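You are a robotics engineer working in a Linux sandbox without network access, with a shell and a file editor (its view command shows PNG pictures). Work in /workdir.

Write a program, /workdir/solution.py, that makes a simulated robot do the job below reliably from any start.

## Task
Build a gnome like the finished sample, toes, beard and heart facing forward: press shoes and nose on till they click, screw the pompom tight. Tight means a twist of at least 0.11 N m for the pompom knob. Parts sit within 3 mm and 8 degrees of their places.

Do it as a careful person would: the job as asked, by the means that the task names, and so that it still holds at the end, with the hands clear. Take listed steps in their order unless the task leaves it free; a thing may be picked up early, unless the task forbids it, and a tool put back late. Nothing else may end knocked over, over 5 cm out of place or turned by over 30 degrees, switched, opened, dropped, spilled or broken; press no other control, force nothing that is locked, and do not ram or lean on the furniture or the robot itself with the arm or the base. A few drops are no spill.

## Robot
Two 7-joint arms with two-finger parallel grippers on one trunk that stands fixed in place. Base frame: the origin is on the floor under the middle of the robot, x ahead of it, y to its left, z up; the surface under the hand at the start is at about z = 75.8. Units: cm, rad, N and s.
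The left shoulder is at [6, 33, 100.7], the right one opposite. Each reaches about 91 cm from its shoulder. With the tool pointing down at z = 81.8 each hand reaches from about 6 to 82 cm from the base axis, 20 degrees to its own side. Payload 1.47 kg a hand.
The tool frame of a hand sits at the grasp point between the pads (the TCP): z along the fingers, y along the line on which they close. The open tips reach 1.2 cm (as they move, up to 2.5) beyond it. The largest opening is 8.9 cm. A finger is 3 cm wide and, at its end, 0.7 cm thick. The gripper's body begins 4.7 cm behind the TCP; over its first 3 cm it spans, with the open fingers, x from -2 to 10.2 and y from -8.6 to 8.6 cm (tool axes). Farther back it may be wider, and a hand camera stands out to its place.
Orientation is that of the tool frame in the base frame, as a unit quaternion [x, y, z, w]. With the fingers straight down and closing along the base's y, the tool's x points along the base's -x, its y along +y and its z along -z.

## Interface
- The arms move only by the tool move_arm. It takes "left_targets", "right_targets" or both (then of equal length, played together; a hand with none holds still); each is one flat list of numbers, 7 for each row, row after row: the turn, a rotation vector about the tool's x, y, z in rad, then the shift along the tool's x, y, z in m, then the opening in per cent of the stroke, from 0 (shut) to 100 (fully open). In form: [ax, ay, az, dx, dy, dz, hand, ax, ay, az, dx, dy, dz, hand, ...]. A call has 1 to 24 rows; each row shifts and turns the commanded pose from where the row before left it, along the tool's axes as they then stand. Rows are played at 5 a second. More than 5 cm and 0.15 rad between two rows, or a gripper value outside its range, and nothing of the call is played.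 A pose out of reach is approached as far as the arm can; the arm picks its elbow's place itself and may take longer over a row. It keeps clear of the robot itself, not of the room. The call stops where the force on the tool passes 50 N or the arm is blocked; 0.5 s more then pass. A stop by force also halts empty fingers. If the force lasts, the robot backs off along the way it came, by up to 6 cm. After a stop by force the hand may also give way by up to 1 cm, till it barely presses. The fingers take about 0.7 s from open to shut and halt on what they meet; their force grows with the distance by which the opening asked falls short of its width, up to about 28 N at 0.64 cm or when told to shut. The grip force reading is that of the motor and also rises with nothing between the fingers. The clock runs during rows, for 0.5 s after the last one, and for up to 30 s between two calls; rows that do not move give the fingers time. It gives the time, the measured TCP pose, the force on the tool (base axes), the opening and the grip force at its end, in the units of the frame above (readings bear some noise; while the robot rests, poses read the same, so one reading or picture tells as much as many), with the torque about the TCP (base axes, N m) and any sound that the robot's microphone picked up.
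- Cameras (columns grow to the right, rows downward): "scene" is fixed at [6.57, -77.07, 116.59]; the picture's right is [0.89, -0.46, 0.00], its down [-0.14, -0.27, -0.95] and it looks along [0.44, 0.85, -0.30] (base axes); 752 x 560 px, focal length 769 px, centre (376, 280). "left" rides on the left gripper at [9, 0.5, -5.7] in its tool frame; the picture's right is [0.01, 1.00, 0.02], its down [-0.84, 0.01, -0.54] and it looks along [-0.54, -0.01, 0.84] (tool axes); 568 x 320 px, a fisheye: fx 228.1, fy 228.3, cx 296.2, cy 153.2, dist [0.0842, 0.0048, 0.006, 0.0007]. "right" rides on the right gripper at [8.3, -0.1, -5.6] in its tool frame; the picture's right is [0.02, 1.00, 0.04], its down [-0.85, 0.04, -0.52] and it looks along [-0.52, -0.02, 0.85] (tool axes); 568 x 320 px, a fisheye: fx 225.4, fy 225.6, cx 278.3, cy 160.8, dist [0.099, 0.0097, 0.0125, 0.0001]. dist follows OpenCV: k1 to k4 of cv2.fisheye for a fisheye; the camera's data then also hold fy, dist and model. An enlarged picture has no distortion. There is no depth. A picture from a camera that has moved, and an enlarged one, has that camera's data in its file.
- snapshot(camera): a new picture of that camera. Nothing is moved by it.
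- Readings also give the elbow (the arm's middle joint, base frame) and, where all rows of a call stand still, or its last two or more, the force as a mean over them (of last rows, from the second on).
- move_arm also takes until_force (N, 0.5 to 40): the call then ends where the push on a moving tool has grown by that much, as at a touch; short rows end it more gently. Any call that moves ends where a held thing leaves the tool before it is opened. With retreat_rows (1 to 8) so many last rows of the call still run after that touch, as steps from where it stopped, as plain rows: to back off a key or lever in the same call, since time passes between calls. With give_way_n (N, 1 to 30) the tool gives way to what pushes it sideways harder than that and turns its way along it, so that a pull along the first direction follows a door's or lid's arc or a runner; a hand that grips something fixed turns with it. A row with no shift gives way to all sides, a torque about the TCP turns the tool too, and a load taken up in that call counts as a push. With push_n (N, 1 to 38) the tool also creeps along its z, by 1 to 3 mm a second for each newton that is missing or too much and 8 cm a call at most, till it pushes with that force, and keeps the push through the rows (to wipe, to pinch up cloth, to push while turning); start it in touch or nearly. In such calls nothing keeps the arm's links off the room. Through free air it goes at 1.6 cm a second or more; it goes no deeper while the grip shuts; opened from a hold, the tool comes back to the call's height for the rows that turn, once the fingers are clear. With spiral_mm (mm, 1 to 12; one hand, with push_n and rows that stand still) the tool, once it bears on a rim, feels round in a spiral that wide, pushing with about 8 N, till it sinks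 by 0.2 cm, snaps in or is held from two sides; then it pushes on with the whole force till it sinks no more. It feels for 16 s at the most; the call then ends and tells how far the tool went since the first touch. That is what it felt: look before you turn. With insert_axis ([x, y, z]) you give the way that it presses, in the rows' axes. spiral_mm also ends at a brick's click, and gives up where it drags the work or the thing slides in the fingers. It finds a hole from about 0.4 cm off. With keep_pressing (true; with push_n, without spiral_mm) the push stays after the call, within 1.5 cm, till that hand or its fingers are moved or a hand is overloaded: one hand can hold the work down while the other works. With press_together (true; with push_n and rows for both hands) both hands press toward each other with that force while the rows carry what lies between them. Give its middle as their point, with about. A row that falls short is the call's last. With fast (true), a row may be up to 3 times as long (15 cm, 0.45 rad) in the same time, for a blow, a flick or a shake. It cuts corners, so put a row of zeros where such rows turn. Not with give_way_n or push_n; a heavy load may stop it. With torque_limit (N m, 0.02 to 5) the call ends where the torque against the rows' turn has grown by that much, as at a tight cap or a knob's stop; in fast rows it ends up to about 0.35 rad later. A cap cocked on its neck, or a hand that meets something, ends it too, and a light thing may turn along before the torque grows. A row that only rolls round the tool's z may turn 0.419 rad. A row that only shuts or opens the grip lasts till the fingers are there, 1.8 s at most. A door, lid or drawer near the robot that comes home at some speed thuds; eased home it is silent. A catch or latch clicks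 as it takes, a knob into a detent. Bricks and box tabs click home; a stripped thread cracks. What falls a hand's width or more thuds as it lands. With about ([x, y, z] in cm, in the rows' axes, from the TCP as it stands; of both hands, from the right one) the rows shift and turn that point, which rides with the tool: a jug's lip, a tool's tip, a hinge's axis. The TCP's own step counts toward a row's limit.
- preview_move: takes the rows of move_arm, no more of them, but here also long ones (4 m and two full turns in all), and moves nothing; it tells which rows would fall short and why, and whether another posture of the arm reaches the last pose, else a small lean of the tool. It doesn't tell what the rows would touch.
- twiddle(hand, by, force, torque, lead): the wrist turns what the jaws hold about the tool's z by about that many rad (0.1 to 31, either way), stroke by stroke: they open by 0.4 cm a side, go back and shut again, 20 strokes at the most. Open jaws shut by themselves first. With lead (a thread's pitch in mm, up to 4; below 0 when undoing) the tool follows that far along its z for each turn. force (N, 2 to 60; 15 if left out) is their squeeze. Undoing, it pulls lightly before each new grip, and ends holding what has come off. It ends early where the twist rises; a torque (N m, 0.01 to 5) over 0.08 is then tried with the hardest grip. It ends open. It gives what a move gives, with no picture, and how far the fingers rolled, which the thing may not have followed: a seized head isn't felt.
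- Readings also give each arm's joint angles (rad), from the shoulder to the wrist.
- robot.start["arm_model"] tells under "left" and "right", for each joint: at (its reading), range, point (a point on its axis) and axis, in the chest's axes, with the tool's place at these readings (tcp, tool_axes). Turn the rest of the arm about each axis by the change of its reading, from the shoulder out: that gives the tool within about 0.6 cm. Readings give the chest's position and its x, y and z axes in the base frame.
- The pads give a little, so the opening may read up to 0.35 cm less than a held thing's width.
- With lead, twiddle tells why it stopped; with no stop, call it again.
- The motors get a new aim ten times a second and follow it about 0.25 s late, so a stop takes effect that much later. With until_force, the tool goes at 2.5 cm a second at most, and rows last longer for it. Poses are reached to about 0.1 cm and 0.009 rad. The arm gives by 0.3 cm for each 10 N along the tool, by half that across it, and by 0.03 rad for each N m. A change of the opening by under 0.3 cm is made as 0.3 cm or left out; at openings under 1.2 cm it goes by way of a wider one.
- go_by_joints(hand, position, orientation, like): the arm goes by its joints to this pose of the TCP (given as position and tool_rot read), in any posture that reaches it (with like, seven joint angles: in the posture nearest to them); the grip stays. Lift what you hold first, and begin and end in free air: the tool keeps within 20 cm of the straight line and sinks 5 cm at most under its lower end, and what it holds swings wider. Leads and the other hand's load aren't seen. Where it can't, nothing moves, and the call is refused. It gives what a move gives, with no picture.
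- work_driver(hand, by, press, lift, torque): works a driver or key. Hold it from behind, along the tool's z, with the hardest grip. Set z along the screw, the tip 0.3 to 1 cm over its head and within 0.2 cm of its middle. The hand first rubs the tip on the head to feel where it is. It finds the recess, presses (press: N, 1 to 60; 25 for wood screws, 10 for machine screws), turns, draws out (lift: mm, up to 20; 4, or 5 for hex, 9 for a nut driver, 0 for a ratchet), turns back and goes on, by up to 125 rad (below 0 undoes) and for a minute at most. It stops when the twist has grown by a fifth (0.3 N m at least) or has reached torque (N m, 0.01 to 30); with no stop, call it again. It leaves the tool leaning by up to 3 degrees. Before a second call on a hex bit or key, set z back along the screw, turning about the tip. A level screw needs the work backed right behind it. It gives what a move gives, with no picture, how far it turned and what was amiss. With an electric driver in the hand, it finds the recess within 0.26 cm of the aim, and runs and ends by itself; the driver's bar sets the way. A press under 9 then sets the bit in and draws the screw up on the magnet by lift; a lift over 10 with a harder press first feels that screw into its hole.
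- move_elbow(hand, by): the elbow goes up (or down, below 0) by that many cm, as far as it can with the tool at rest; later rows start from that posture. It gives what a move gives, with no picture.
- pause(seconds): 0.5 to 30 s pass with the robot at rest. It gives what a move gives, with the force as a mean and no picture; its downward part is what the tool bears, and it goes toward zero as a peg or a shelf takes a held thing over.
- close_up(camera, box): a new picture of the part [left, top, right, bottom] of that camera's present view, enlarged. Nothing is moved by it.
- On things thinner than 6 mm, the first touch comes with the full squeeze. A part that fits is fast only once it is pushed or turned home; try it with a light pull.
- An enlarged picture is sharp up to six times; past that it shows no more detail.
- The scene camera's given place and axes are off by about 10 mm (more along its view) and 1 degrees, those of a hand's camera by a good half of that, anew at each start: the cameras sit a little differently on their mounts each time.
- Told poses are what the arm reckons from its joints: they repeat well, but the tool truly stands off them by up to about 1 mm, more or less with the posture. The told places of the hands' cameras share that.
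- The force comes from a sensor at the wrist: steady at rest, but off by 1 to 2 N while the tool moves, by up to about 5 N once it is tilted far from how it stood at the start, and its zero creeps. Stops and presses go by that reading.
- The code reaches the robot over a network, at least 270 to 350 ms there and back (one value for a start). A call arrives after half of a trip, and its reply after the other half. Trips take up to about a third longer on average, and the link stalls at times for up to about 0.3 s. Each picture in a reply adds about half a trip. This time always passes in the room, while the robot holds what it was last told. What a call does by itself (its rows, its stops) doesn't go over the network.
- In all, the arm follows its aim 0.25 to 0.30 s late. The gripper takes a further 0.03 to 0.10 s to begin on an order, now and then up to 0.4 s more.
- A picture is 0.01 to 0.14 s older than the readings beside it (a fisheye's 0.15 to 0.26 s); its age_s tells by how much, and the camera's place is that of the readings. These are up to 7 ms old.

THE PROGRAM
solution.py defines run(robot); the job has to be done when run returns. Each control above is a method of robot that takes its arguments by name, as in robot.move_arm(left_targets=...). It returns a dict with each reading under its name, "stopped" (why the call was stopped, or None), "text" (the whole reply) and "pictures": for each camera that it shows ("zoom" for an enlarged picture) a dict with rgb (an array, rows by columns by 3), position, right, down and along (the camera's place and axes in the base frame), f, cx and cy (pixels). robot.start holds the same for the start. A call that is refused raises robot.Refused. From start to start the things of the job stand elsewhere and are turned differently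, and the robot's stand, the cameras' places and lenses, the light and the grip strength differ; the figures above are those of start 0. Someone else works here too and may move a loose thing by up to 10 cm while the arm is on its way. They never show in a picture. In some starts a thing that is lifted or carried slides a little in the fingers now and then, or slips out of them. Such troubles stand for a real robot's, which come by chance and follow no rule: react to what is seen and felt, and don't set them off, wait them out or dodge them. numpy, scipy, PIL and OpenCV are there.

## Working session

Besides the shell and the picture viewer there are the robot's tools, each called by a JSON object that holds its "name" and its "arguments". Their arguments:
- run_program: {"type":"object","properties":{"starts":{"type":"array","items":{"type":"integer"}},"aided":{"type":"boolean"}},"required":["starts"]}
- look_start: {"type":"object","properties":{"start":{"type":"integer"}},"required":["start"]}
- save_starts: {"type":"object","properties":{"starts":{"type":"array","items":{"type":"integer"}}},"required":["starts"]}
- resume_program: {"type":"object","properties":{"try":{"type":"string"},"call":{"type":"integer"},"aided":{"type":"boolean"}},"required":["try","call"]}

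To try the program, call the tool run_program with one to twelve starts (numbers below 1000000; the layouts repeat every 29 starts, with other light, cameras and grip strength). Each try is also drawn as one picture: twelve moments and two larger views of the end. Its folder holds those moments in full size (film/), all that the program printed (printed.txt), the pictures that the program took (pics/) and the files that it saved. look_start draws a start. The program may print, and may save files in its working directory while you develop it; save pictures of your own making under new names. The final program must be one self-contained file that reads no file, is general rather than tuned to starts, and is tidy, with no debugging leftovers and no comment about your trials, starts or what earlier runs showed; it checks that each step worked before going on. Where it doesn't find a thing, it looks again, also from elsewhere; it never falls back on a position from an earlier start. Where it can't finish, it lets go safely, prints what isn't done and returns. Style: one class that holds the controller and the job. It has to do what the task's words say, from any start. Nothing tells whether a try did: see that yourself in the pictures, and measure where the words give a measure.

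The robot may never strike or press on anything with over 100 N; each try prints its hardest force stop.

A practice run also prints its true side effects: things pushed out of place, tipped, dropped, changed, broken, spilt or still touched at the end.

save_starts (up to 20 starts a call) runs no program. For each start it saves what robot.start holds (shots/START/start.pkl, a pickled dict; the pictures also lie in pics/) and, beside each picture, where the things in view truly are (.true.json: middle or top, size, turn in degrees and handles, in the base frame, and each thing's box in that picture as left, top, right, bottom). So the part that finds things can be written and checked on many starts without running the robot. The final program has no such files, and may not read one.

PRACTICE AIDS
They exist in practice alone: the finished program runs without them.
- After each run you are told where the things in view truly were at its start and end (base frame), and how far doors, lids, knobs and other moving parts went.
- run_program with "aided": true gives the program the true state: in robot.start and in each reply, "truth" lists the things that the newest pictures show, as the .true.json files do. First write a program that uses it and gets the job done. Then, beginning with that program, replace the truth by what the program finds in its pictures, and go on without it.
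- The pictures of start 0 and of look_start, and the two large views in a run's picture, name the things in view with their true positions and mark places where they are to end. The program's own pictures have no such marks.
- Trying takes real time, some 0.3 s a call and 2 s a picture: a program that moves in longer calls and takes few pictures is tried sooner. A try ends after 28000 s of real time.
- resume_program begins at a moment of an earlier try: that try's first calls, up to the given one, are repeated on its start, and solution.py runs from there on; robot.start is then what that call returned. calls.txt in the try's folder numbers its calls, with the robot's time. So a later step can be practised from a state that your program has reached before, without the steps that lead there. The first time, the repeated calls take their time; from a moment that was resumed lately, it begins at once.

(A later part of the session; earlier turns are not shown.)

```bash
cd /workdir/dev; sed -n 1,560p job.py
```

```text
LEVER = np.array([55, 55, 35, 45, 25, 28, 12])
LEAN_BACK = np.array([0, -0.3, 0, 0, 0, 0, 0])
TOUR = [(-20, 36, -45, 30, 0), (-22, 12, 35, 42, 0), (-11, 2, 100, 10, 10), (-13, 12, 165, 0, 0),
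        (8, 10, 180, 5, -15), (8, 34, 200, 8, 15), (-14, 38, 190, 0, 0), (-8, 28, 265, 22, -10)]
THINGS = ("base", "sample", "hat", "body", "beard", "heart", "pompom", "nose", "shoe1", "shoe2", "stand")
CLICKING = {"shoe1", "shoe2", "nose"}
FEELING = [yawed(137.5 * k) @ (0.095 * k ** 0.5, 0, 0) for k in range(14)]
SPARE = 1.8
TIGHT = 0.16
OFF_HEART = backed(4.5)
OFF_SEAT = backed(7)
OFF_TABLE = backed(5, 3)
ON_BACK = [frame(rotation=turn([0, -rad(pitch), 0])) @ frame((2.8, 0, -rim)) for pitch, rim in ((65, 0.2), (90, 1.3))]
UPRIGHT = {"beard": (0.6, 0, 0.8), "heart": (-1, 0, 0)}
Reach = namedtuple("Reach", "cost hand grasp pose way joints before", defaults=[None] * 4)

def cheapest(reaches):
    return min(reaches, key=lambda reach: reach.cost, default=None)

def holds(grasps, hands=HANDS):
    return [Reach(grasp.cost, hand, grasp) for hand in hands for grasp in grasps]

def host(name):
    return "beard" if name == "nose" else "base"

class Trouble(Exception):
    """A step did not go as planned."""

class OutOfReach(Trouble):
    """An arm did not get to where it was sent."""

class Lost(Trouble):
    """A thing is nowhere to be seen."""

class Moved(Trouble):
    """A thing is not where it was."""

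class Refusal(Trouble):
    """The robot refused a call."""

class GnomeBuilder:
    def __init__(self, robot):
        self.robot, self.state = robot, robot.start
        self.arm = {hand: read_arm(robot.start, hand) for hand in HANDS}
        self.aim = {hand: self.tool(hand) for hand in HANDS}
        self.exit = dict(self.aim)
        self.opening = dict.fromkeys(HANDS, FULL)
        self.lens = {hand: robot.start["pictures"][hand] for hand in HANDS}
        self.mount = {hand: inverse(self.tool(hand)) @ told_pose(self.lens[hand]) for hand in HANDS}
        self.fix, self.edge, self.chance = {}, {}, np.random.default_rng(0)
        self.table = self.floor = TABLE
        self.parent = dict.fromkeys(THINGS)
        self.local, self.taken = dict.fromkeys(THINGS, NOWHERE), {}
        self.clutter, self.bench, self.watcher = np.zeros((0, 3)), None, None
        self.faults, self.surveyed, self.snags = Counter(), False, {hand: [] for hand in HANDS}
        self.swell, self.clicks, self.clicked, self.done = {}, 0, set(), set()

    # ---- what is where

    def tool(self, hand):
        return frame(self.state[hand + "_position"], Rotation.from_quat(self.state[hand + "_tool_rot"]).as_matrix())

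    def joints(self, hand):
        return np.array(self.state[hand + "_joint angles"])

    def width(self, hand):
        return self.state[hand + "_grip_width"]

    def force(self, hand):
        return np.array(self.state[hand + "_contact_force"])

    def twist(self, hand):
        return -self.tool(hand)[:3, 2] @ self.state[hand + "_ft_torque"]

    def pads(self, hand):
        """The tool's frame, moved to where the fingers hold things."""
        return self.tool(hand) @ frame((0, 0, fingertip(self.width(hand)) - 0.8))

    def pose(self, name):
        if name is None or name in HANDS:
            return self.tool(name) if name else np.eye(4)
        return self.pose(self.parent[name]) @ self.local[name]

    def attach(self, name, parent, pose=None):
        self.local[name] = inverse(self.pose(parent)) @ (self.pose(name) if pose is None else pose)
        self.parent[name] = parent

    def missing(self):
        return [name for name in THINGS if kind(name) in LOOKS and self.parent[name] is None and np.allclose(self.local[name], NOWHERE)]

    def family(self, name):
        """The thing and all that rides on it."""
        return [name] + [member for child in THINGS if self.parent[child] == name for member in self.family(child)]

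    def load(self, hand):
        return self.family(hand)[1:]

    def others(self, *names):
        return [thing for thing in THINGS if not any(thing in self.family(name) for name in names)]

    def pieces(self, names, origin=None):
        back = inverse(self.pose(origin))
        return [moved(piece, back @ self.pose(name)) for name in names for piece in SHAPES[kind(name)]]

    def solids(self, names):
        return self.pieces(names) + [moved(piece, self.pose(name)) for name in names for piece in BULK.get(name, [])]

    def surface(self, names, origin=None):
        back = inverse(self.pose(origin))
        return np.vstack([np.zeros((0, 3))] + [carry(back @ self.pose(name), SKINS[kind(name)]) for name in names])

    def obstacles(self, *without):
        return cKDTree(np.vstack([self.clutter, self.surface(self.others(*without))]))

    def seat(self, name):
        return self.pose(host(name)) @ SEATS[name]

    def seated(self, name):
        """The right pose for the part that is nearest to its present one."""
        off, period = inverse(self.seat(name)) @ self.pose(name), 360 / SYMMETRY[kind(name)]
        return self.seat(name) @ frame(rotation=yawed(yaw_of(off) if period < 90 else period * round(yaw_of(off) / period)))

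    def height(self, name):
        """How far the part is short of its seat."""
        return (inverse(self.seat(name)) @ self.pose(name))[2, 3]

    def engaged(self, name):
        """Whether the part is on its peg or rod, or in its hole."""
        if name not in SEATS:
            return False
        x, y, height = (inverse(self.seat(name)) @ self.pose(name))[:3, 3]
        return np.hypot(x, y) < 0.7 and -1 < height < ENTRIES[kind(name)] - 0.3

    def fallen(self, name):
        return self.parent[name] is None and kind(name) in ROLLING_GRASPS and self.pose(name)[2, 2] < 0.94

    def on_stand(self, name):
        return name == "beard" and self.parent[name] is None and self.pose(name)[2, 3] > self.table + 6

    def holding(self, name, pose):
        """The tool pose that brings the held part to that pose."""
        return pose @ inverse(self.local[name])

    # ---- moving

    def call(self, control, **arguments):
        try:
            self.state = getattr(self.robot, control)(**arguments)
        except self.robot.Refused as refusal:
            raise Refusal(refusal)
        self.clicks += "snap" in str(self.state.get("heard"))
        return self.state["stopped"]

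    def check_grips(self):
        for hand in HANDS:
            if self.load(hand) and (self.width(hand) < 0.25 or "(%s hand): the held thing left" % hand in str(self.state["stopped"])):
                name = self.load(hand)[0]
                self.attach(name, None, NOWHERE)
                raise Trouble("the %s slipped out" % kind(name))

    def play(self, hand, rows, goal, rest=1, **options):
        """Plays rows that lead to the goal; tells whether a limit among the options ended them."""
        rows, stopped = [[*row, 100 * self.opening[hand] / FULL] for row in rows + [[0] * 6] * rest], None
        while rows and not stopped:
            stopped = self.call("move_arm", **{hand + "_targets": np.ravel(rows[:24]).tolist()}, **options)
            del rows[:24]
        short = np.linalg.norm((goal - self.tool(hand))[:3, 3]) > 0.8 + 0.15 * np.linalg.norm(self.force(hand))
        self.aim[hand] = self.tool(hand) if stopped or short or "push_n" in options else goal
        if stopped:
            self.aim[OTHER[hand]] = self.tool(OTHER[hand])
        self.check_grips()
        if short and not stopped:
            self.snags[hand].append(self.joints(hand))
        if (stopped or short) and not options:
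            raise Trouble(stopped) if stopped else OutOfReach("the %s arm falls short" % hand)
        return bool(stopped or short)

    def move(self, hand, goal, step=2.5, **options):
        """A straight move of the tool."""
        begin = self.aim[hand]
        shift, twist = (goal - begin)[:3, 3] @ begin[:3, :3], turn_of(begin[:3, :3].T @ goal[:3, :3])
        count = int(np.ceil(max(np.linalg.norm(shift) / step, np.linalg.norm(twist) / 0.12, 1e-6)))
        return self.play(hand, [[*twist / count, *shift / count / 100 @ turn(twist * k / count)] for k in range(count)], goal, **options)

    def settle(self, hand, goal):
        """Moves to the goal and works off what the joints fall short by, at the held part if there is one."""
        point = self.local[self.load(hand)[0]][:3, 3] if self.load(hand) else np.zeros(3)
        self.glide(hand, goal)
        for _ in range(3):
            miss = carry(goal, point) - carry(self.tool(hand), point)
            if np.linalg.norm(miss) < 0.06:
                break
            self.move(hand, shifted(self.aim[hand], 0.7 * miss))

    def glide(self, hand, goal):
        """A straight move that gives up when the hand keeps meeting something."""
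        if all(self.move(hand, goal, step=1, rest=0, until_force=limit) for limit in (8, 8, 11, 15)):
            self.snags[hand].append(self.joints(hand))
            raise Trouble("something is in the %s hand's way" % hand)

    def feed(self, hand, goal, limit, step=0.2, depth=np.inf):
        """Steps toward the goal, giving way sideways, till the push or the depth is reached or a click is heard; gives the push."""
        begin, start, zero, clicks = self.aim[hand], self.tool(hand), self.force(hand), self.clicks
        way, aside = (goal - begin)[:3, 3], np.zeros(3)
        for share in np.linspace(0, 1, 2 + int(np.linalg.norm(way) / step))[1:]:
            self.move(hand, shifted(begin, share * way + aside), rest=0)
            push = (zero - self.force(hand)) @ unit(way)
            if push > limit or self.clicks > clicks or (self.tool(hand) - start)[:3, 3] @ unit(way) > depth:
                break
            aside = np.clip(aside + 0.025 * (self.force(hand) - zero + push * unit(way)), -0.4, 0.4)
        return push

    def ease(self, hand):
        """Stops pushing."""
        self.move(hand, frame(self.tool(hand)[:3, 3], self.aim[hand][:3, :3]))

    def grip(self, hand, opening):
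        self.opening[hand] = min(opening, FULL)
        self.play(hand, [], self.aim[hand])
        return self.width(hand)

    def posed(self, hand, joints):
        """The tool's poses in these postures, with the hand (7) and the arm as rough balls."""
        tools, points, axes = forward(self.arm[hand], joints)
        return tools, np.concatenate([place_balls(tools, ROUGH_HAND), arm_balls(tools, points, axes, self.arm[hand].side)], 1)

    def body_gap(self, hand, balls):
        """The least gap from the posed arm to the other arm, and from its hand to its own upper arm."""
        neighbour = self.posed(OTHER[hand], self.joints(OTHER[hand]))[1][0]
        neighbour[19:22, 3] += 5.5
        return np.minimum(ball_gap(balls, neighbour), ball_gap(balls[:, :7], balls[:, 19:]))

    def clearance(self, hand, joints, tree):
        """The least gap between the arm, with what it holds, and all else, in each posture."""
        tools, balls = self.posed(hand, joints)
        load = thinned(self.surface(self.load(hand), hand), 1.0)
        fine = np.vstack([*hand_balls(round(self.width(hand), 1)), np.c_[load, np.full(len(load), 0.3)]])
        return np.minimum(room(np.concatenate([place_balls(tools, fine), balls[:, 7:19]], 1), tree, self.floor), self.body_gap(hand, balls))

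    def clear_to(self, hand, goal):
        """Whether the short straight way to the goal is free and within reach."""
        (joints,), (reached,) = solve_joints(self.arm[hand], goal[None], [self.joints(hand)], 12)
        gaps = self.clearance(hand, np.linspace(self.joints(hand), joints, 4), self.obstacles(hand))
        return reached and comfort(self.arm[hand], joints) > 0.03 and gaps.min() > min(gaps[0] - 0.2, 1.2)

    def route(self, hand, goal):
        """Joint-space way points to the goal posture that keep clear of everything."""
        arm, here, tree = self.arm[hand], self.joints(hand), self.obstacles(hand)
        ends = np.array([here, goal])
        gaps = self.clearance(hand, ends, tree) - 0.3

        def clear(way, margin):
            path = np.vstack([np.linspace(a, b, 2 + int(np.abs((b - a) * LEVER).sum() / margin)) for a, b in zip(way, way[1:])])
            gone = np.cumsum(np.r_[0, np.abs(np.diff(path, axis=0) * LEVER).sum(1)]) * margin / 50
            need = np.minimum(np.minimum(gaps[0] + gone, gaps[1] + gone[-1] - gone), margin)
            return all((self.clearance(hand, path[::skip], tree) >= need[::skip]).all() for skip in (12, 4, 1))

        lifted = solve_joints(arm, backed(6, 10)(forward(arm, ends)[0]), ends, 8)[0]
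        low = np.maximum(arm.low + 0.1, [-9, -1.05, -9, -9, -9, -9, -9])
        for near, margin in ((ends, 2.5), (lifted, 2.5), (lifted, 1.2)):
            ways = []
            for scale in np.linspace(0.15, 1.1, 400):
                vias = near + self.chance.uniform(0, 0.35, (2, 1)) * (near[::-1] - near) + scale * self.chance.normal(LEAN_BACK, 0.2, (2, 7))
                ways.append([here, *np.clip(vias, low, arm.high - 0.1), goal])
            lengths = np.linalg.norm(np.diff(forward(arm, np.vstack(ways))[0][:, :3, 3].reshape(-1, 4, 3), axis=1), axis=2)
            lengths += 0.3 * np.linalg.norm(np.diff(ways, axis=1) * LEVER, axis=2)
            for way in [ends] + [ways[k] for k in lengths.sum(1).argsort()]:
                if clear(way, margin):
                    return way
        raise Trouble("no clear way for the %s arm" % hand)

    def travel(self, hand, goal, posture=None):
        """Goes through free air to the goal, in a posture like the given one."""
        arm, self.watcher = self.arm[hand], None
        (posture,), (reached,) = posture_for(arm, goal[None]) if posture is None else solve_joints(arm, goal[None], [posture], 15)
        if not reached:
            raise Trouble("out of the %s arm's reach" % hand)
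        way = self.route(hand, posture)
        hops = [q for a, b in zip(way, way[1:]) for q in np.linspace(a, b, 2 + int(np.abs((b - a) * LEVER).sum() / 90))[1:]]
        for pose, joints in zip([*forward(arm, np.array(hops))[0][:-1], goal], hops):
            try:
                self.hop(hand, pose, joints)
            finally:
                self.exit[hand] = self.aim[hand]

    def hop(self, hand, pose, joints):
        """One leg of a route; where the robot will not go by its joints, the hand feels its way along the same line."""
        try:
            stopped = self.call("go_by_joints", hand=hand, position=pose[:3, 3].tolist(), like=joints.tolist(),
                                orientation=Rotation.from_matrix(pose[:3, :3]).as_quat().tolist())
        except Refusal:
            for via in [*forward(self.arm[hand], np.linspace(self.joints(hand), joints, 5)[1:-1])[0], pose]:
                self.glide(hand, via)
            return
        self.aim[hand] = self.tool(hand) if stopped else pose
        self.check_grips()
        if stopped:
            raise Trouble(stopped)

    def withdraw(self, hand):
        """Takes the hand back to free air the way it came."""
< truncated lines 302-323 >
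...), self.width(other)), *links]

    def picture(self, hand, middle, half):
        """An enlarged picture of a square of the hand camera's view."""
        shot = self.robot.close_up(camera=hand, box=np.r_[middle - half, middle + half].tolist())["pictures"]["zoom"]
        pose = told_pose(shot) @ self.fix.get(hand, np.eye(4))
        return View(shot["rgb"], pose, shot["f"], np.array([shot["cx"], shot["cy"]]) - 0.5, self.blockers(hand))

    def look(self, hand, points, margin):
        """An enlarged picture that holds the points with that margin, as far as the lens sees."""
        lens, camera = self.lens[hand], self.tool(hand) @ self.mount[hand] @ self.fix[hand]
        local = carry(inverse(camera), points)
        angle = np.arctan2(np.hypot(local[:, 0], local[:, 1]), local[:, 2])
        bent = angle * np.polyval([*lens["dist"][::-1], 1], angle ** 2)
        pixels = unit(local[:, :2]) * bent[:, None] * lens["f"] + [lens["cx"], lens["cy"]]
        pad, size = lens["f"] * margin / np.linalg.norm(local, axis=1, keepdims=True), np.array(lens["rgb"].shape[1::-1])
        low, high = np.clip((pixels - pad).min(0), 0, size), np.clip((pixels + pad).max(0), 0, size)
        half = np.clip((high - low).max() / 2, 35, 150)
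        return self.picture(hand, np.clip((low + high) / 2, half, size - half), half)

    def look_twice(self, hand, name):
        """Pictures of the thing from either side of where the hand is, as far as there is room."""
        middle, points, views = self.aim[hand], self.surface(self.family(name)), []
        depth = carry(inverse(middle), points)[:, 2]
        points = points[depth > min(-2, np.median(depth))]
        for stand in [stand if self.clear_to(hand, stand) else middle for stand in (middle @ frame((0, -3, 0)), middle @ frame((0, 3, 0)))]:
            self.move(hand, stand)
            views.append(self.look(hand, points, 1.5))
        self.move(hand, middle, rest=0)
        return views

    def look_together(self, hand, points, margin):
        """The hand's picture of the points, and the other hand's if it is watching."""
        views = [self.look(hand, points, margin)]
        if self.watcher is not None:
            view = self.look(OTHER[hand], points, margin)
            views.append(view._replace(pose=shifted(view.pose, self.watcher)))
        return views

    def watch(self, hand, names, points, headings, elevation=40):
        """Takes the empty hand to where it sees these points of the things, if it can along one of the headings."""
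        covers, tools, costs = self.solids(self.others(*names)) + self.blockers(hand)[8:], [], []
        for heading, slant, distance in product(range(0, 360, 20), (65, 50, 35, 15), (22, 30, 40)):
            eye, rotation = points.mean(0) - distance * pointing(heading, slant)[:, 2], pointing(heading, slant - 42)
            aside = min(abs((heading - wanted + 180) % 360 - 180) for wanted in headings)
            tools.append(frame(eye - rotation @ self.mount[hand][:3, 3], rotation))
            unseen = hidden(eye, points, covers) | (unit(points - eye) @ pointing(heading, slant - 5)[:, 2] < 0.9)
            costs.append(8 * unseen.mean() + aside / 25 + abs(90 - slant - elevation) / 25 + distance / 25)
        awkward, joints = self.run_cost(hand, np.array(tools), np.array(tools), FULL, self.obstacles())
        balls = self.posed(hand, joints)[1]
        costs = costs + awkward + 4 * penalty(self.body_gap(hand, balls) - 6, 5) + 4 * penalty(room(balls[:, :19], self.obstacles(), self.floor) - 1, 4)
        if costs.min() == np.inf:
            raise Trouble("the %s hand gets no sight of the %s" % (hand, kind(names[0])))
        self.grip(hand, FULL)
        self.travel(hand, tools[costs.argmin()], joints[costs.argmin()])
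        self.move(hand, self.aim[hand], rest=0)

    def post_watcher(self, name):
        """Has the free hand watch the held part from the side, with its camera placed against the part."""
        holder = self.parent[name]
        hand, pads = OTHER[holder], self.pads(holder)
        across = yaw_of(pads @ frame(rotation=yawed(90)))
        self.watch(hand, [name], carry(self.pose(name), np.outer([-0.5, -0.3, 0, 0.5, SKINS[kind(name)][:, 2].max()], UP)), [across, across + 180], 30)
        fit = self.refine(name, [self.look(hand, self.surface(self.family(name)), 1.5)], [0.04] * 3 + [0.2] * 3 + [0.01], pads)
        if fit.support > 0.6:
            self.watcher = (pads - fit.pose @ inverse(self.pose(name)) @ pads)[:3, 3]

    def covered(self, views, name):
        """The views with all else as what may hide the thing."""
        others = self.solids(self.others(name, *self.missing())) + [moved(piece, self.pose("heart")) for piece in BULK["heart"]]
        return [view._replace(covers=view.covers + others) for view in views]

    def refine(self, name, views, spread, about, swell=0.0, guesses=()):
        """Fits the thing to the views near where it is thought to be; if it is not there, farther off and near the guesses."""
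        shape, views = self.pieces(self.family(name), name), self.covered(views, name)
        best, guesses = fit_pose(shape, self.pose(name), views, spread, about, swell), chain([self.pose(name)], guesses)
        while best.support < 0.78 and (guess := next(guesses, None)) is not None:
            fit = fit_pose(shape, guess, views, np.r_[2.5 * np.array(spread[:6]), spread[6]], about, swell)
            best = fit if fit.support > best.support + 0.07 else best
        return best

    def turned_round(self, name, views):
        """Yields the likeliest pose of a part that may have turned on its seat."""
        if self.parent[name] == "base" and SYMMETRY[kind(name)] < 3:
            poses = [self.seat(name) @ frame(rotation=yawed(yaw)) for yaw in range(0, 360, 6)]
            yield likeliest(self.covered(views, name), self.pieces(self.family(name), name), poses)[0]

    def measure(self, name, views):
        """Places the thing anew by the views and tells how well they show it; one that they hardly show stays as it is."""
        turning = 0.001 if SYMMETRY[kind(name)] > 2 and not self.fallen(name) else 0.03 if name == "base" else 0.08
        leaning = 0.02 if self.parent[name] in HANDS or name == "heart" else 0.003
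        if name == "base":
            self.attach(name, None, frame(self.pose(name)[:3, 3], yawed(yaw_of(self.pose(name)))))
        about = self.pose(name) if self.parent[name] else frame(self.surface([name]).mean(0))
        fit = self.refine(name, views, [leaning, leaning, turning, 0.3, 0.3, 0.15, 0.01], about, guesses=self.turned_round(name, views))
        if fit.length < 3:
            return 0.0
        if fit.support < 0.5 or self.parent[name] in THINGS and np.hypot(*(inverse(self.seat(name)) @ fit.pose)[:2, 3]) > 0.7:
            raise Moved("the %s is not where it was" % kind(name))
        self.attach(name, self.parent[name], fit.pose)
        return fit.support

    def glance(self, hand):
        """Makes sure, from where the hand is, that nobody has moved one of the tall things since the last survey."""
        for name in () if self.surveyed else ("base", "body", "hat"):
            if self.parent[name] is None:
                view = self.look(hand, self.surface(self.family(name)), 1.5)
                fit = self.refine(name, [view], [0.002] * 3 + [0.2] * 3 + [0.01], self.pose(name))
                if fit.length > 12 and fit.support < 0.3:
                    raise Moved("the %s is not where it was" % name)

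    def check_hold(self, name, fresh=False, views=()):
        """Finds how the part sits in the fingers: a fresh grip centres and turns it, later it may slide between the pads."""
        hand, points = self.parent[name], self.surface(self.family(name))
        about, spread = self.pads(hand), [0.015, 0.04, 0.04, 0.12, 0.02, 0.12, 0.002]
        slides = [about[:3, [0, 2]] @ (4.5 * step[:2]) for step in FEELING[2:]]
        slides += [-drop * UP for drop in np.arange(2, 0.6 * (points[:, 2].max() - about[2, 3]) + 1.2, 0.7)]
        if fresh:
            about[:3, :3] = yawed(yaw_of(about @ frame(rotation=yawed(90))) - 90)
            spread, slides, self.swell[name] = [0.01, 0.01, 0.1, 0.03, 0.1, 0.03, 0.03], [], 0.0
        fit = self.refine(name, [*self.look_together(hand, points, 1.2), *views], spread, about, self.swell[name],
                          [shifted(self.pose(name), slide) for slide in slides])
        if fit.support < 0.45:
            raise Trouble("the %s is not in the hand as it should be" % kind(name))
        self.attach(name, hand, fit.pose)
        self.swell[name] = fit.swell

    def sight(self, name):
        """Places the held part and the mouth of its seat against each other by close pictures of both."""
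        mouth = self.seat(name) @ frame((0, 0, ENTRIES[kind(name)]))
        views = self.look_together(self.parent[name], mouth[None, :3, 3], 2.2)
        self.check_hold(name, views=views)
        fit = self.refine(host(name), views, [0.001, 0.001, 0.001, 0.08, 0.08, 0.03, 0.01], mouth)
        if fit.support > 0.6:
            self.attach(host(name), self.parent[host(name)], fit.pose)

    def overlook(self, hand, x, y, heading, slant, roll):
        """A wide picture from high up, looking `slant` degrees from straight down; from nearer by if x is out of reach."""
        arm, lens = self.arm[hand], self.lens[hand]
        rotation = pointing(arm.side * heading, slant - 32, arm.side * roll)
        tool = frame([x, arm.side * y, self.table + 40] - rotation @ self.mount[hand][:3, 3], rotation)
        tools = np.array([shifted(tool, (-back, 0, 0)) for back in (0, 4, -4, 8, -8, 12, 16, 20)])
        joints, reached = posture_for(arm, tools)
        easy = reached & (comfort(arm, joints) > 0.1) & (self.body_gap(hand, self.posed(hand, joints)[1]) > 3)
        self.travel(hand, tools[easy.argmax()])
        self.move(hand, self.aim[hand], rest=0)
        return self.picture(hand, np.array([lens["cx"], lens["cy"]]), 140)

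    def tour(self, hand, ahead):
        """Pictures of the hand's half of the table; its first tour also calibrates its camera."""
        self.grip(hand, FULL)
        if hand not in self.edge:
            self.edge[hand] = np.clip(mat_edge(self.overlook(hand, 40, 15, 20, 40, 0), self.table), 52, 80)
        views = [self.overlook(hand, self.edge[hand] + ahead + x, *rest) for x, *rest in TOUR]
        self.park(hand)
        if hand not in self.fix:
            self.fix[hand], mat = calibrate(views, self.table)
            self.table = np.median(mat[:, 2]) - MAT
            views = [view._replace(pose=view.pose @ self.fix[hand]) for view in views]
        return views

    def identify(self, name, views):
        """Seeks a missing thing in the views."""
        look, shape, views, found = LOOKS[kind(name)], self.pieces(self.family(name), name), self.covered(views, name), []
        for rest in RESTS.get(name, [np.eye(4)]):
            for score, point in blobs(views, look.patches, self.table + carry(rest, look.mark)[2])[:3]:
                if score > max([look.merit] + [merit for merit, _ in found]):
                    fit = recognise(views, name, shape, rest, point)
                    found.append((score * fit.support ** 2, fit.pose))
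        merit, pose = max(found, key=lambda entry: entry[0], default=(0, None))
        if merit > look.merit:
            self.attach(name, None, pose)

    def examine(self, name, point):
        """Looks from all round for the part near that point, where it may lie on any side; tells whether it is there."""
        hand, point, views = "left" if point[1] > 0 else "right", np.r_[point[:2], self.table], []
        self.attach(name, None, NOWHERE)
        for heading in (-45, -135, 135, 45):
            self.watch(hand, [name], carry(frame(point), lathe((1, 1.2), sides=4)), [self.arm[hand].side * heading], 35)
            views.append(self.look(hand, [point + UP], 2 + np.ptp(SKINS[kind(name)], axis=0).max() / 2))
        self.park(hand)
        fit = recognise_lying(self.covered(views, name), kind(name), self.pieces(self.family(name), name), point)
        if fit.support > 0.6:
            self.attach(name, None, fit.pose)
        return fit.support > 0.6

    def search(self, name, views, tried):
        """Seeks a part that was moved or has fallen: looks closely at the spots of its colour that are not tried yet."""
        height = 3 if name in ("body", "hat", "beard") else 1.2
        points = [point for _, point in blobs(self.covered(views, name), LOOKS[kind(name)].patches[-1:], self.table + height)]
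        for point in [point for point in points if all(np.linalg.norm(point - old) > 2 for old in tried)][:3]:
            tried.append(point)
            try:
                if self.examine(name, point):
                    return
            except Trouble as trouble:
                print(trouble)

    def confirm(self, name, views, enough=0.0):
        """Counts the thing as missing unless the views show it where it is thought to be."""
        with suppress(Moved):
            if self.measure(name, facing(views, self.pose(name)[:3, 3])[:5]) >= enough:
                return
        self.attach(name, None, NOWHERE)

    def recover(self, name, views, tried):
        """Seeks a thing that has gone: a part may also have dropped onto its own seat."""
        if name in SEATS and host(name) not in self.missing():
            self.attach(name, host(name), self.seat(name))
            self.confirm(name, views, 0.62)
        if name in self.missing() and name in ("base", "sample", "beard", "heart"):
            self.identify(name, views)
        if name in self.missing() and kind(name) in LYING and not {"base", "sample"} & set(self.missing()):
            self.search(name, views, tried)

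    def survey(self):
        """Looks the table over, again and again from elsewhere till every thing is found."""
        views, first, tried = [], self.bench is None, {name: [] for name in THINGS}
        for ahead in (0, 6, -8):
            for hand in HANDS:
                self.park(hand)
            self.floor = self.table + 25
            views += [view for hand in HANDS for view in self.tour(hand, ahead)]
            for name in self.others("stand", *self.missing(), *self.done):
                self.confirm(name, views)
            for name in self.missing() if first else ():
                self.identify(name, views)
            self.floor = self.table + (TALL if first else 9)
            for name in self.missing() if ahead or not first else ():
                self.recover(name, views, tried[name])
            if not self.missing():
                break
        self.floor = self.table
        if set(self.missing()) - {"sample"}:
            raise Lost("cannot find: " + ", ".join(self.missing()))
        if self.on_stand("beard"):
            self.attach("stand", None, self.pose("beard"))
        places = [self.pose(name)[:2, 3] for name in self.others("sample")]
```

```bash
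cd /workdir/dev; sed -n 300,325p job.py; echo ......; sed -n 560,830p job.py
```

```text
    def withdraw(self, hand):
        """Takes the hand back to free air the way it came."""
        try:
            if np.linalg.norm((self.aim[hand] - self.tool(hand))[:3, 3]) > 0.5:
                self.ease(hand)
            if not np.allclose(self.aim[hand], self.exit[hand]):
                self.move(hand, self.exit[hand], step=1.2, rest=0)
        except OutOfReach:
            self.exit[hand] = self.aim[hand]

    def park(self, hand):
        side = self.arm[hand].side
        rest = frame([30, 44 * side, self.table + 36], pointing(-90 * side))
        self.withdraw(hand)
        if np.linalg.norm(self.tool(hand) - rest) > 2:
            self.travel(hand, rest)

    # ---- looking

    def blockers(self, hand):
        """What of the robot may hide something from the hand's camera."""
        other = OTHER[hand]
        links = map(ball_blocker, self.posed(other, self.joints(other))[1][0, 7:20])
        return [*hand_blockers(self.tool(hand), self.width(hand))[6:], *hand_blockers(self.tool(other), self.width(other)), *links]

    def picture(self, hand, middle, half):
......
        places = [self.pose(name)[:2, 3] for name in self.others("sample")]
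        if first:
            self.bench = ConvexHull(places).equations
        bench, self.surveyed = self.spots(2)[:, :2], True
        self.clutter = np.vstack([carve(views, self.solids(THINGS), self.table, bench), outskirts(np.vstack([bench, places]), self.table)])

    # ---- planning

    def run_cost(self, hand, lows, highs, opening, tree):
        """How awkward the straight run between each pair of tool poses is, and the posture to begin it in."""
        arm, cost = self.arm[hand], np.full(len(lows), np.inf)
        upper, reached = posture_for(arm, highs)
        lower, also = solve_joints(arm, lows, upper, 12)
        easy = np.minimum(comfort(arm, upper), comfort(arm, lower))
        keep = np.flatnonzero(reached & also & (easy > 0.05) & (np.abs(upper - lower).max(1) < 1.0))
        if len(keep):
            body, fingers = hand_balls(round(opening, 1))
            gaps = []
            for share in (0, 0.2, 0.6, 1):
                tools, balls = self.posed(hand, lower[keep] + share * (upper - lower)[keep])
                tools[:, :3] = (lows + share * (highs - lows))[keep, :3]
                gaps.append([room(place_balls(tools, fingers), tree, self.table - 0.6), room(place_balls(tools, body), tree, self.table),
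                             room(balls[:, 7:19], tree, self.table), self.body_gap(hand, balls)])
            finger, body, link, own = np.min(gaps, 0)
            passing = np.min([self.body_gap(hand, self.posed(hand, joints)[1]) for joints in np.linspace(self.joints(hand), upper[keep], 7)[3:]], 0)
            cost[keep] = (penalty(finger + 0.1, 1.2) + 3 * penalty(body - 0.3, 2.5) + 2 * penalty(link + 0.3, 3) + penalty(own, 4)
                          + 2 * penalty(easy[keep] - 0.05, 0.4) + 0.02 * np.abs(upper[keep, 6]) + 0.15 * np.maximum(10 - passing, 0))
        for snag in self.snags[hand]:
            cost += 3 * np.exp(-8 * np.minimum(*(((joints - snag) ** 2).sum(1) for joints in (lower, upper))))
        return cost, upper

    def extend(self, reaches, poses, way, tree, spare=SPARE):
        """Goes on from each reach, in the same grasp, to the best of the part's poses; `way` leads from there to free air."""
        found = []
        for hand, width in sorted({(reach.hand, reach.grasp.width) for reach in reaches}):
            group = [reach for reach in reaches if (reach.hand, reach.grasp.width) == (hand, width)]
            lows = np.concatenate([poses @ reach.grasp.tool for reach in group])
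            costs, postures = self.run_cost(hand, lows, way(lows), width + spare, tree)
            for reach, cost, joints in zip(group, costs.reshape(len(group), -1), postures.reshape(len(group), -1, 7)):
                k = cost.argmin()
                if cost[k] < np.inf:
                    found.append(Reach(reach.cost + cost[k], hand, reach.grasp, poses[k], way, joints[k], reach))
        return found

    def to_rest(self, name, reaches, pose):
        """Extends the reaches to the part lying in that pose."""
        rise = {"body": 6.5, "hat": 7.5, "beard": 7.0}.get(name, 5.5)
        return self.extend(reaches, alike(name, pose), backed(2, rise), self.obstacles(name))

    def to_seat(self, name, reaches):
        """Extends the reaches to the part's seat on the base."""
        way, tree = raised(max(ENTRIES[kind(name)] + 2.2, 3.4 if name == "pompom" else 6.0)), self.obstacles(name)
        if self.parent[name] == "base" and name in ("body", "beard", "heart"):
            way = self.leaving(name, OFF_SEAT)
        gives = self.extend(reaches, alike(name, self.seat(name)), way, tree, 0.2)
        return [give for give in gives if name != "heart" or self.extend([give], give.pose[None], OFF_HEART, tree, 0.8)]

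    def takes(self, name, grasps, hands=HANDS):
        """The ways to take up the part; one that is already on its seat is taken there."""
        return holds(grasps, hands) if self.parent[name] else self.to_rest(name, holds(grasps, hands), self.pose(name))

    def level_takes(self, name):
        """Further ways to take up a part that lies awkwardly."""
        grasps = level_grasps(kind(name), self.pose(name))
        return self.extend(holds(grasps), self.pose(name)[None], OFF_TABLE, self.obstacles(name))

    def spots(self, spacing):
        """Places on the table among those where the parts lay."""
        grid = GRID[::round(spacing / CELL), ::round(spacing / CELL)].reshape(-1, 2)
        grid = grid[(grid @ self.bench[:, :2].T + self.bench[:, 2]).max(1) < 0]
        return np.c_[grid, np.full(len(grid), self.table)]

    def open_spots(self, name):
        """Yields a few spots with the most room round them."""
        spots = self.spots(2)
        space = np.minimum(self.obstacles(name).query(spots + UP)[0], 9) - 0.01 * np.linalg.norm(spots - self.pose(name)[:3, 3], axis=1)
        for _ in range(6):
            spot = spots[space.argmax()]
            space[np.linalg.norm(spots - spot, axis=1) < 9] = -9
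            yield spot

    def rests(self, name):
        """Poses in which the part can be set down, each with a cost."""
        if name == "beard":
            return [(abs(yaw) / 60, self.pose("stand") @ frame(rotation=yawed(yaw))) for yaw in range(-90, 91, 15)]
        if name == "base":
            return [(0, frame((*self.pose(name)[:2, 3], self.table), yawed(yaw_of(self.pose(name)))))]
        tree, rest, rests = self.obstacles(name), RESTS.get(name, [np.eye(4)])[0], []
        rest = shifted(rest, -carry(rest, MIDDLES[kind(name)]) * [1, 1, 0])
        for spot in self.open_spots(name):
            for yaw in range(0, 360, 360 if SYMMETRY[kind(name)] > 2 else 45):
                pose = frame(spot, yawed(yaw)) @ rest
                rests.append((3 * penalty(tree.query(carry(pose, SKINS[kind(name)]))[0].min() - 1, 3), pose))
        return [(cost, pose) for cost, pose in rests if cost < np.inf]

    def plan_rest(self, name, takes):
        """Where to set the part down, if possible so that it can go to its seat from there."""
        if name == "nose":
            holder = cheapest(self.takes("beard", LAYING_GRASPS))
            gives = holds(GRASPS[name], [OTHER[holder.hand]] if holder else HANDS)
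        else:
            gives = self.to_seat(name, holds(GRASPS[kind(name)])) if name in SEATS else []
        plans = []
        for cost, pose in self.rests(name):
            put = cheapest(self.to_rest(name, takes, pose))
            if put:
                onward = cheapest(self.to_rest(name, gives, pose))
                cost += onward.cost - 0.02 * self.arm[onward.hand].side * pose[1, 3] if onward else 20
                plans.append(put._replace(cost=cost + put.cost))
        return cheapest(plans) or self.plan_righting(name, takes)

    def plan_righting(self, name, takes):
        """How to set the part down as nearly upright as one of the grasps allows, if need be from just above the table."""
        tree, plans = self.obstacles(name), []
        places = np.array([frame(spot, yawed(yaw)) for spot in self.open_spots(name) for yaw in range(0, 360, 45)])
        places = places[tree.query(places[:, :3, 3] + UP)[0] > np.ptp(SKINS[kind(name)][:, 0]) / 2 + 1.5]
        tools = np.array([frame(rotation=pointing(0, tilt)) for tilt in range(-72, 50, 4)])
        for take in takes if len(places) else ():
            poses = tools @ inverse(take.grasp.tool)
            body, fingers = ((place_balls(tools, balls) @ [0, 0, 1, -1]).min(1) for balls in hand_balls(take.grasp.width))
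            bottom = (poses[:, 2, :3] @ SKINS[kind(name)].T).min(1) + poses[:, 2, 3]
            drop = np.maximum(bottom - np.minimum(fingers - 0.1, body - 1.2), 0)
            lean = np.arccos(np.clip(poses[:, 2, :3] @ UPRIGHT.get(name, UP), -1, 1))
            costs = 3 * lean + 4 * (lean > (0.8 if kind(name) == "shoe" else 0.4)) + drop ** 2
            k = costs.argmin()
            pose = shifted(poses[k], (drop[k] - bottom[k]) * UP - carry(poses[k], MIDDLES[kind(name)]) * [1, 1, 0])
            plans += self.extend([take._replace(cost=take.cost + costs[k])], places @ pose, OFF_TABLE, tree)
        if not plans:
            raise Trouble("no hand can move the %s" % kind(name))
        return cheapest(plans)

    def seat_cost(self, name):
        """How awkward the part's seat is to get at; the hat covers the rod, so the pompom's seat counts with it."""
        give = cheapest(self.to_seat(name, holds(GRASPS[kind(name)])))
        return (give.cost if give else np.inf) + (self.seat_cost("pompom") if name == "hat" else 0)

    def plan_base(self, name):
        """A place close by for the base from which the part's seat is within reach."""
        home, tree, places = self.pose("base"), self.obstacles("base"), []
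        for distance, heading, yaw in product((2.5, 4.2, 7), range(90, 271, 45), (0,) if SYMMETRY[kind(name)] > 2 else (0, 20, -20)):
            pose = shifted(home, yawed(heading) @ (distance, 0, 0)) @ frame(rotation=yawed(yaw))
            self.attach("base", None, pose)
            cost = penalty(tree.query(self.surface(["base"]))[0].min() - 0.5, 2) + (distance / 4) ** 3 / 2 + abs(yaw) / 40
            places.append((cost + self.seat_cost(name) if cost < np.inf else cost, pose))
        self.attach("base", None, home)
        cost, pose = min(places, key=lambda place: place[0])
        put = cheapest(self.to_rest("base", self.takes("base", ROD_GRASPS), pose))
        if cost == np.inf or not put:
            raise Trouble("no hand reaches the seat of the %s" % kind(name))
        return put

    def meeting(self, take, fetches, spots, lying):
        """The best place for the beard, taken that way and lying that way, and the other hand's reach to its peg."""
        holder, presser, tree, pairs = take.hand, OTHER[take.hand], self.obstacles("beard", "nose"), []
        first = place_balls(take.grasp.tool[None], np.vstack(hand_balls(take.grasp.width)))
        for fetch, spin in product(fetches, (0, 180)):
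            nose = SEATS["nose"] @ frame(rotation=yawed(spin))
            second = place_balls((nose @ fetch.grasp.tool)[None], np.vstack(hand_balls(fetch.grasp.width)))
            pairs.append((take.cost + fetch.cost + 2 * penalty(ball_gap(first, second)[0] - 0.4, 2) + spin / 900, fetch, nose))
        cost, fetch, nose = min(pairs, key=lambda pair: pair[0], default=(np.inf, None, None))
        if cost == np.inf or (place_balls(lying[None], first[0]) @ [0, 0, 1, -1]).min() < 0.3:
            return Reach(np.inf, holder, take.grasp), None
        places = np.array([frame(spot, yawed(yaw)) @ lying for spot, yaw in product(spots, range(0, 360, 30))])
        held, pressed = places @ take.grasp.tool, nose @ fetch.grasp.tool
        holding, first = self.run_cost(holder, held, raised(5)(held), take.grasp.width, self.obstacles("beard"))
        pressing, second = self.run_cost(presser, places @ pressed, places @ frame((6, 0, 0)) @ pressed, fetch.grasp.width, tree)
        balls = self.posed(holder, solve_joints(self.arm[holder], held, first, 8)[0])[1]
        costs = cost + holding + pressing + penalty(ball_gap(balls[:, 7:], self.posed(presser, second)[1][:, 7:]) - 3, 6)
        costs += penalty(tree.query(places[:, :3, 3])[0] - 4, 4)
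        if fetch.joints is not None:
            swept = np.vstack(self.posed(presser, np.linspace(self.joints(presser), fetch.joints, 7)[3:])[1])
            costs += 2 * penalty(ball_gap(balls, swept) - 5, 6)
        k = costs.argmin()
        return (Reach(costs[k], holder, take.grasp, places[k], raised(5), first[k], take),
                Reach(0, presser, fetch.grasp, places[k] @ nose, raised(6, places[k, :3, 0]), second[k], fetch))

    def plan_meeting(self):
        """How one hand holds the beard with its back on the table and the other brings the nose; None for both if they cannot."""
        spots, plans = self.spots(1), []
        space = self.obstacles("beard").query(spots + 2 * UP)[0]
        spots = thinned(spots[np.argsort(-space)[:1 + (space > 4.2).sum()]], 5)
        for holder, presser in OTHER.items():
            fetches = self.takes("nose", GRASPS["nose"], [presser])
            plans += [self.meeting(take, fetches, spots, lying) for take in self.takes("beard", LAYING_GRASPS, [holder]) for lying in ON_BACK]
        return min([plan for plan in plans if plan[0].cost < np.inf], key=lambda plan: plan[0].cost, default=(None, None))

    def plan_push(self, name, hand):
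        """The shut hand's pose just over the part: if there is room, flat on the nose, and with a corner on a shoe so as not to turn it."""
        (front, _, axis), tool, other = self.pose(name)[:3, :3].T, self.aim[hand][:3, :3], OTHER[hand]
        neighbour = place_balls(self.tool(other)[None], np.vstack(hand_balls(round(self.width(other), 1))))[0]
        present, side = np.arcsin(-axis @ tool[:, 0]), np.sign(front @ tool[:, 0])
        for lean in (0 if name == "nose" else side * max(side * present, rad(14)), present):
            corner = 1.4 * np.sign(lean) * (name != "nose" or abs(lean) > 0.08)
            goal = frame(carry(self.pose(name), 2.45 * UP), tool @ turn([0, present - lean, 0])) @ frame((-corner, 0, -fingertip(0)))
            body = place_balls(goal[None], hand_balls(0)[0])
            if min(room(body, self.obstacles()), ball_gap(body, neighbour)) > 0.5 and self.clear_to(hand, shifted(goal, 4 * axis)):
                break
        return goal

    # ---- handling

    def grasp(self, name, take):
        """Looks at the part from close by and takes hold of it."""
        hand, grasp = take.hand, take.grasp
        spare = 0.8 if self.parent[name] else SPARE
        self.attach(name, self.parent[name], min(alike(name, self.pose(name)), key=lambda pose: np.abs(pose - take.pose).sum()))
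        self.grip(hand, grasp.width + spare)
        self.travel(hand, self.leaving(name, take.way)(take.pose @ grasp.tool), take.joints)
        self.measure(name, self.look_twice(hand, name))
        goal = self.pose(name) @ grasp.tool
        self.exit[hand] = self.leaving(name, take.way)(goal)
        self.withdraw(hand)
        self.glide(hand, shifted(goal, 0.6 * unit((self.aim[hand] - goal)[:3, 3])))
        if room(place_balls(goal[None], hand_balls(grasp.width)[1]), cKDTree(np.zeros((1, 3))), self.table)[0] < 0.1:
            self.settle(hand, shifted(goal, 0.25 * UP))
            self.feed(hand, shifted(goal, -0.15 * UP), 1.2, 0.1)
        else:
            self.settle(hand, goal)
        if abs(self.grip(hand, 0) - grasp.width) > min(0.5, grasp.width / 2):
            self.grip(hand, grasp.width + spare)
            raise Trouble("missed the %s" % kind(name))
        self.taken[name] = self.pose(name)
        self.attach(name, hand)
        self.exit[hand] = take.way(self.aim[hand]) if spare < SPARE else shifted(self.aim[hand], 7 * UP)
        self.check_hold(name, fresh=True)

    def leaving(self, name, way):
        """The empty hand's way from the part to free air: the upright heart is in the way of fingers that rise."""
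        return OFF_HEART if name == "heart" and self.parent[name] == "base" else way

    def release(self, name, parent, way):
        """Leaves the held part where it is."""
        hand = self.parent[name]
        self.ease(hand)
        self.attach(name, parent)
        self.let_go(hand, self.leaving(name, way))

    def let_go(self, hand, way):
        """Opens the hand a little and takes it that way to free air."""
        self.grip(hand, self.width(hand) + 0.8)
        self.exit[hand] = way(self.aim[hand])
        self.withdraw(hand)

    def bring(self, name, give):
        """Takes up the part, unless it is held, and carries it to where it is lowered from."""
        if self.parent[name] != give.hand:
            self.grasp(name, give.before)
            self.glide(give.hand, self.exit[give.hand])
            self.glance(OTHER[give.hand])
        self.travel(give.hand, give.way(self.holding(name, give.pose)), give.joints)

    def set_down(self, name, put):
        """Brings the part to a resting place, by feel from higher up if it is unclear how it is held."""
        self.bring(name, put)
        hand, above = put.hand, 1.8
        try:
            self.check_hold(name)
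        except Trouble:
            above = 5.0
        goal = self.holding(name, put.pose)
        self.exit[hand] = shifted(goal, 5.5 * UP)
        self.withdraw(hand)
        for aside in FEELING if put.pose[2, 3] > self.table + 6 and name == "beard" else FEELING[:1]:
            self.settle(hand, shifted(goal, 2 * aside + above * UP))
            self.feed(hand, shifted(goal, 2 * aside - 0.6 * UP), 2.5, 0.25)
            if self.tool(hand)[2, 3] < goal[2, 3] + 0.7:
                return self.release(name, None, put.way)
        self.release(name, None, put.way)
        raise Trouble("the %s does not lie as it should" % kind(name))

    def insert(self, name, give):
```

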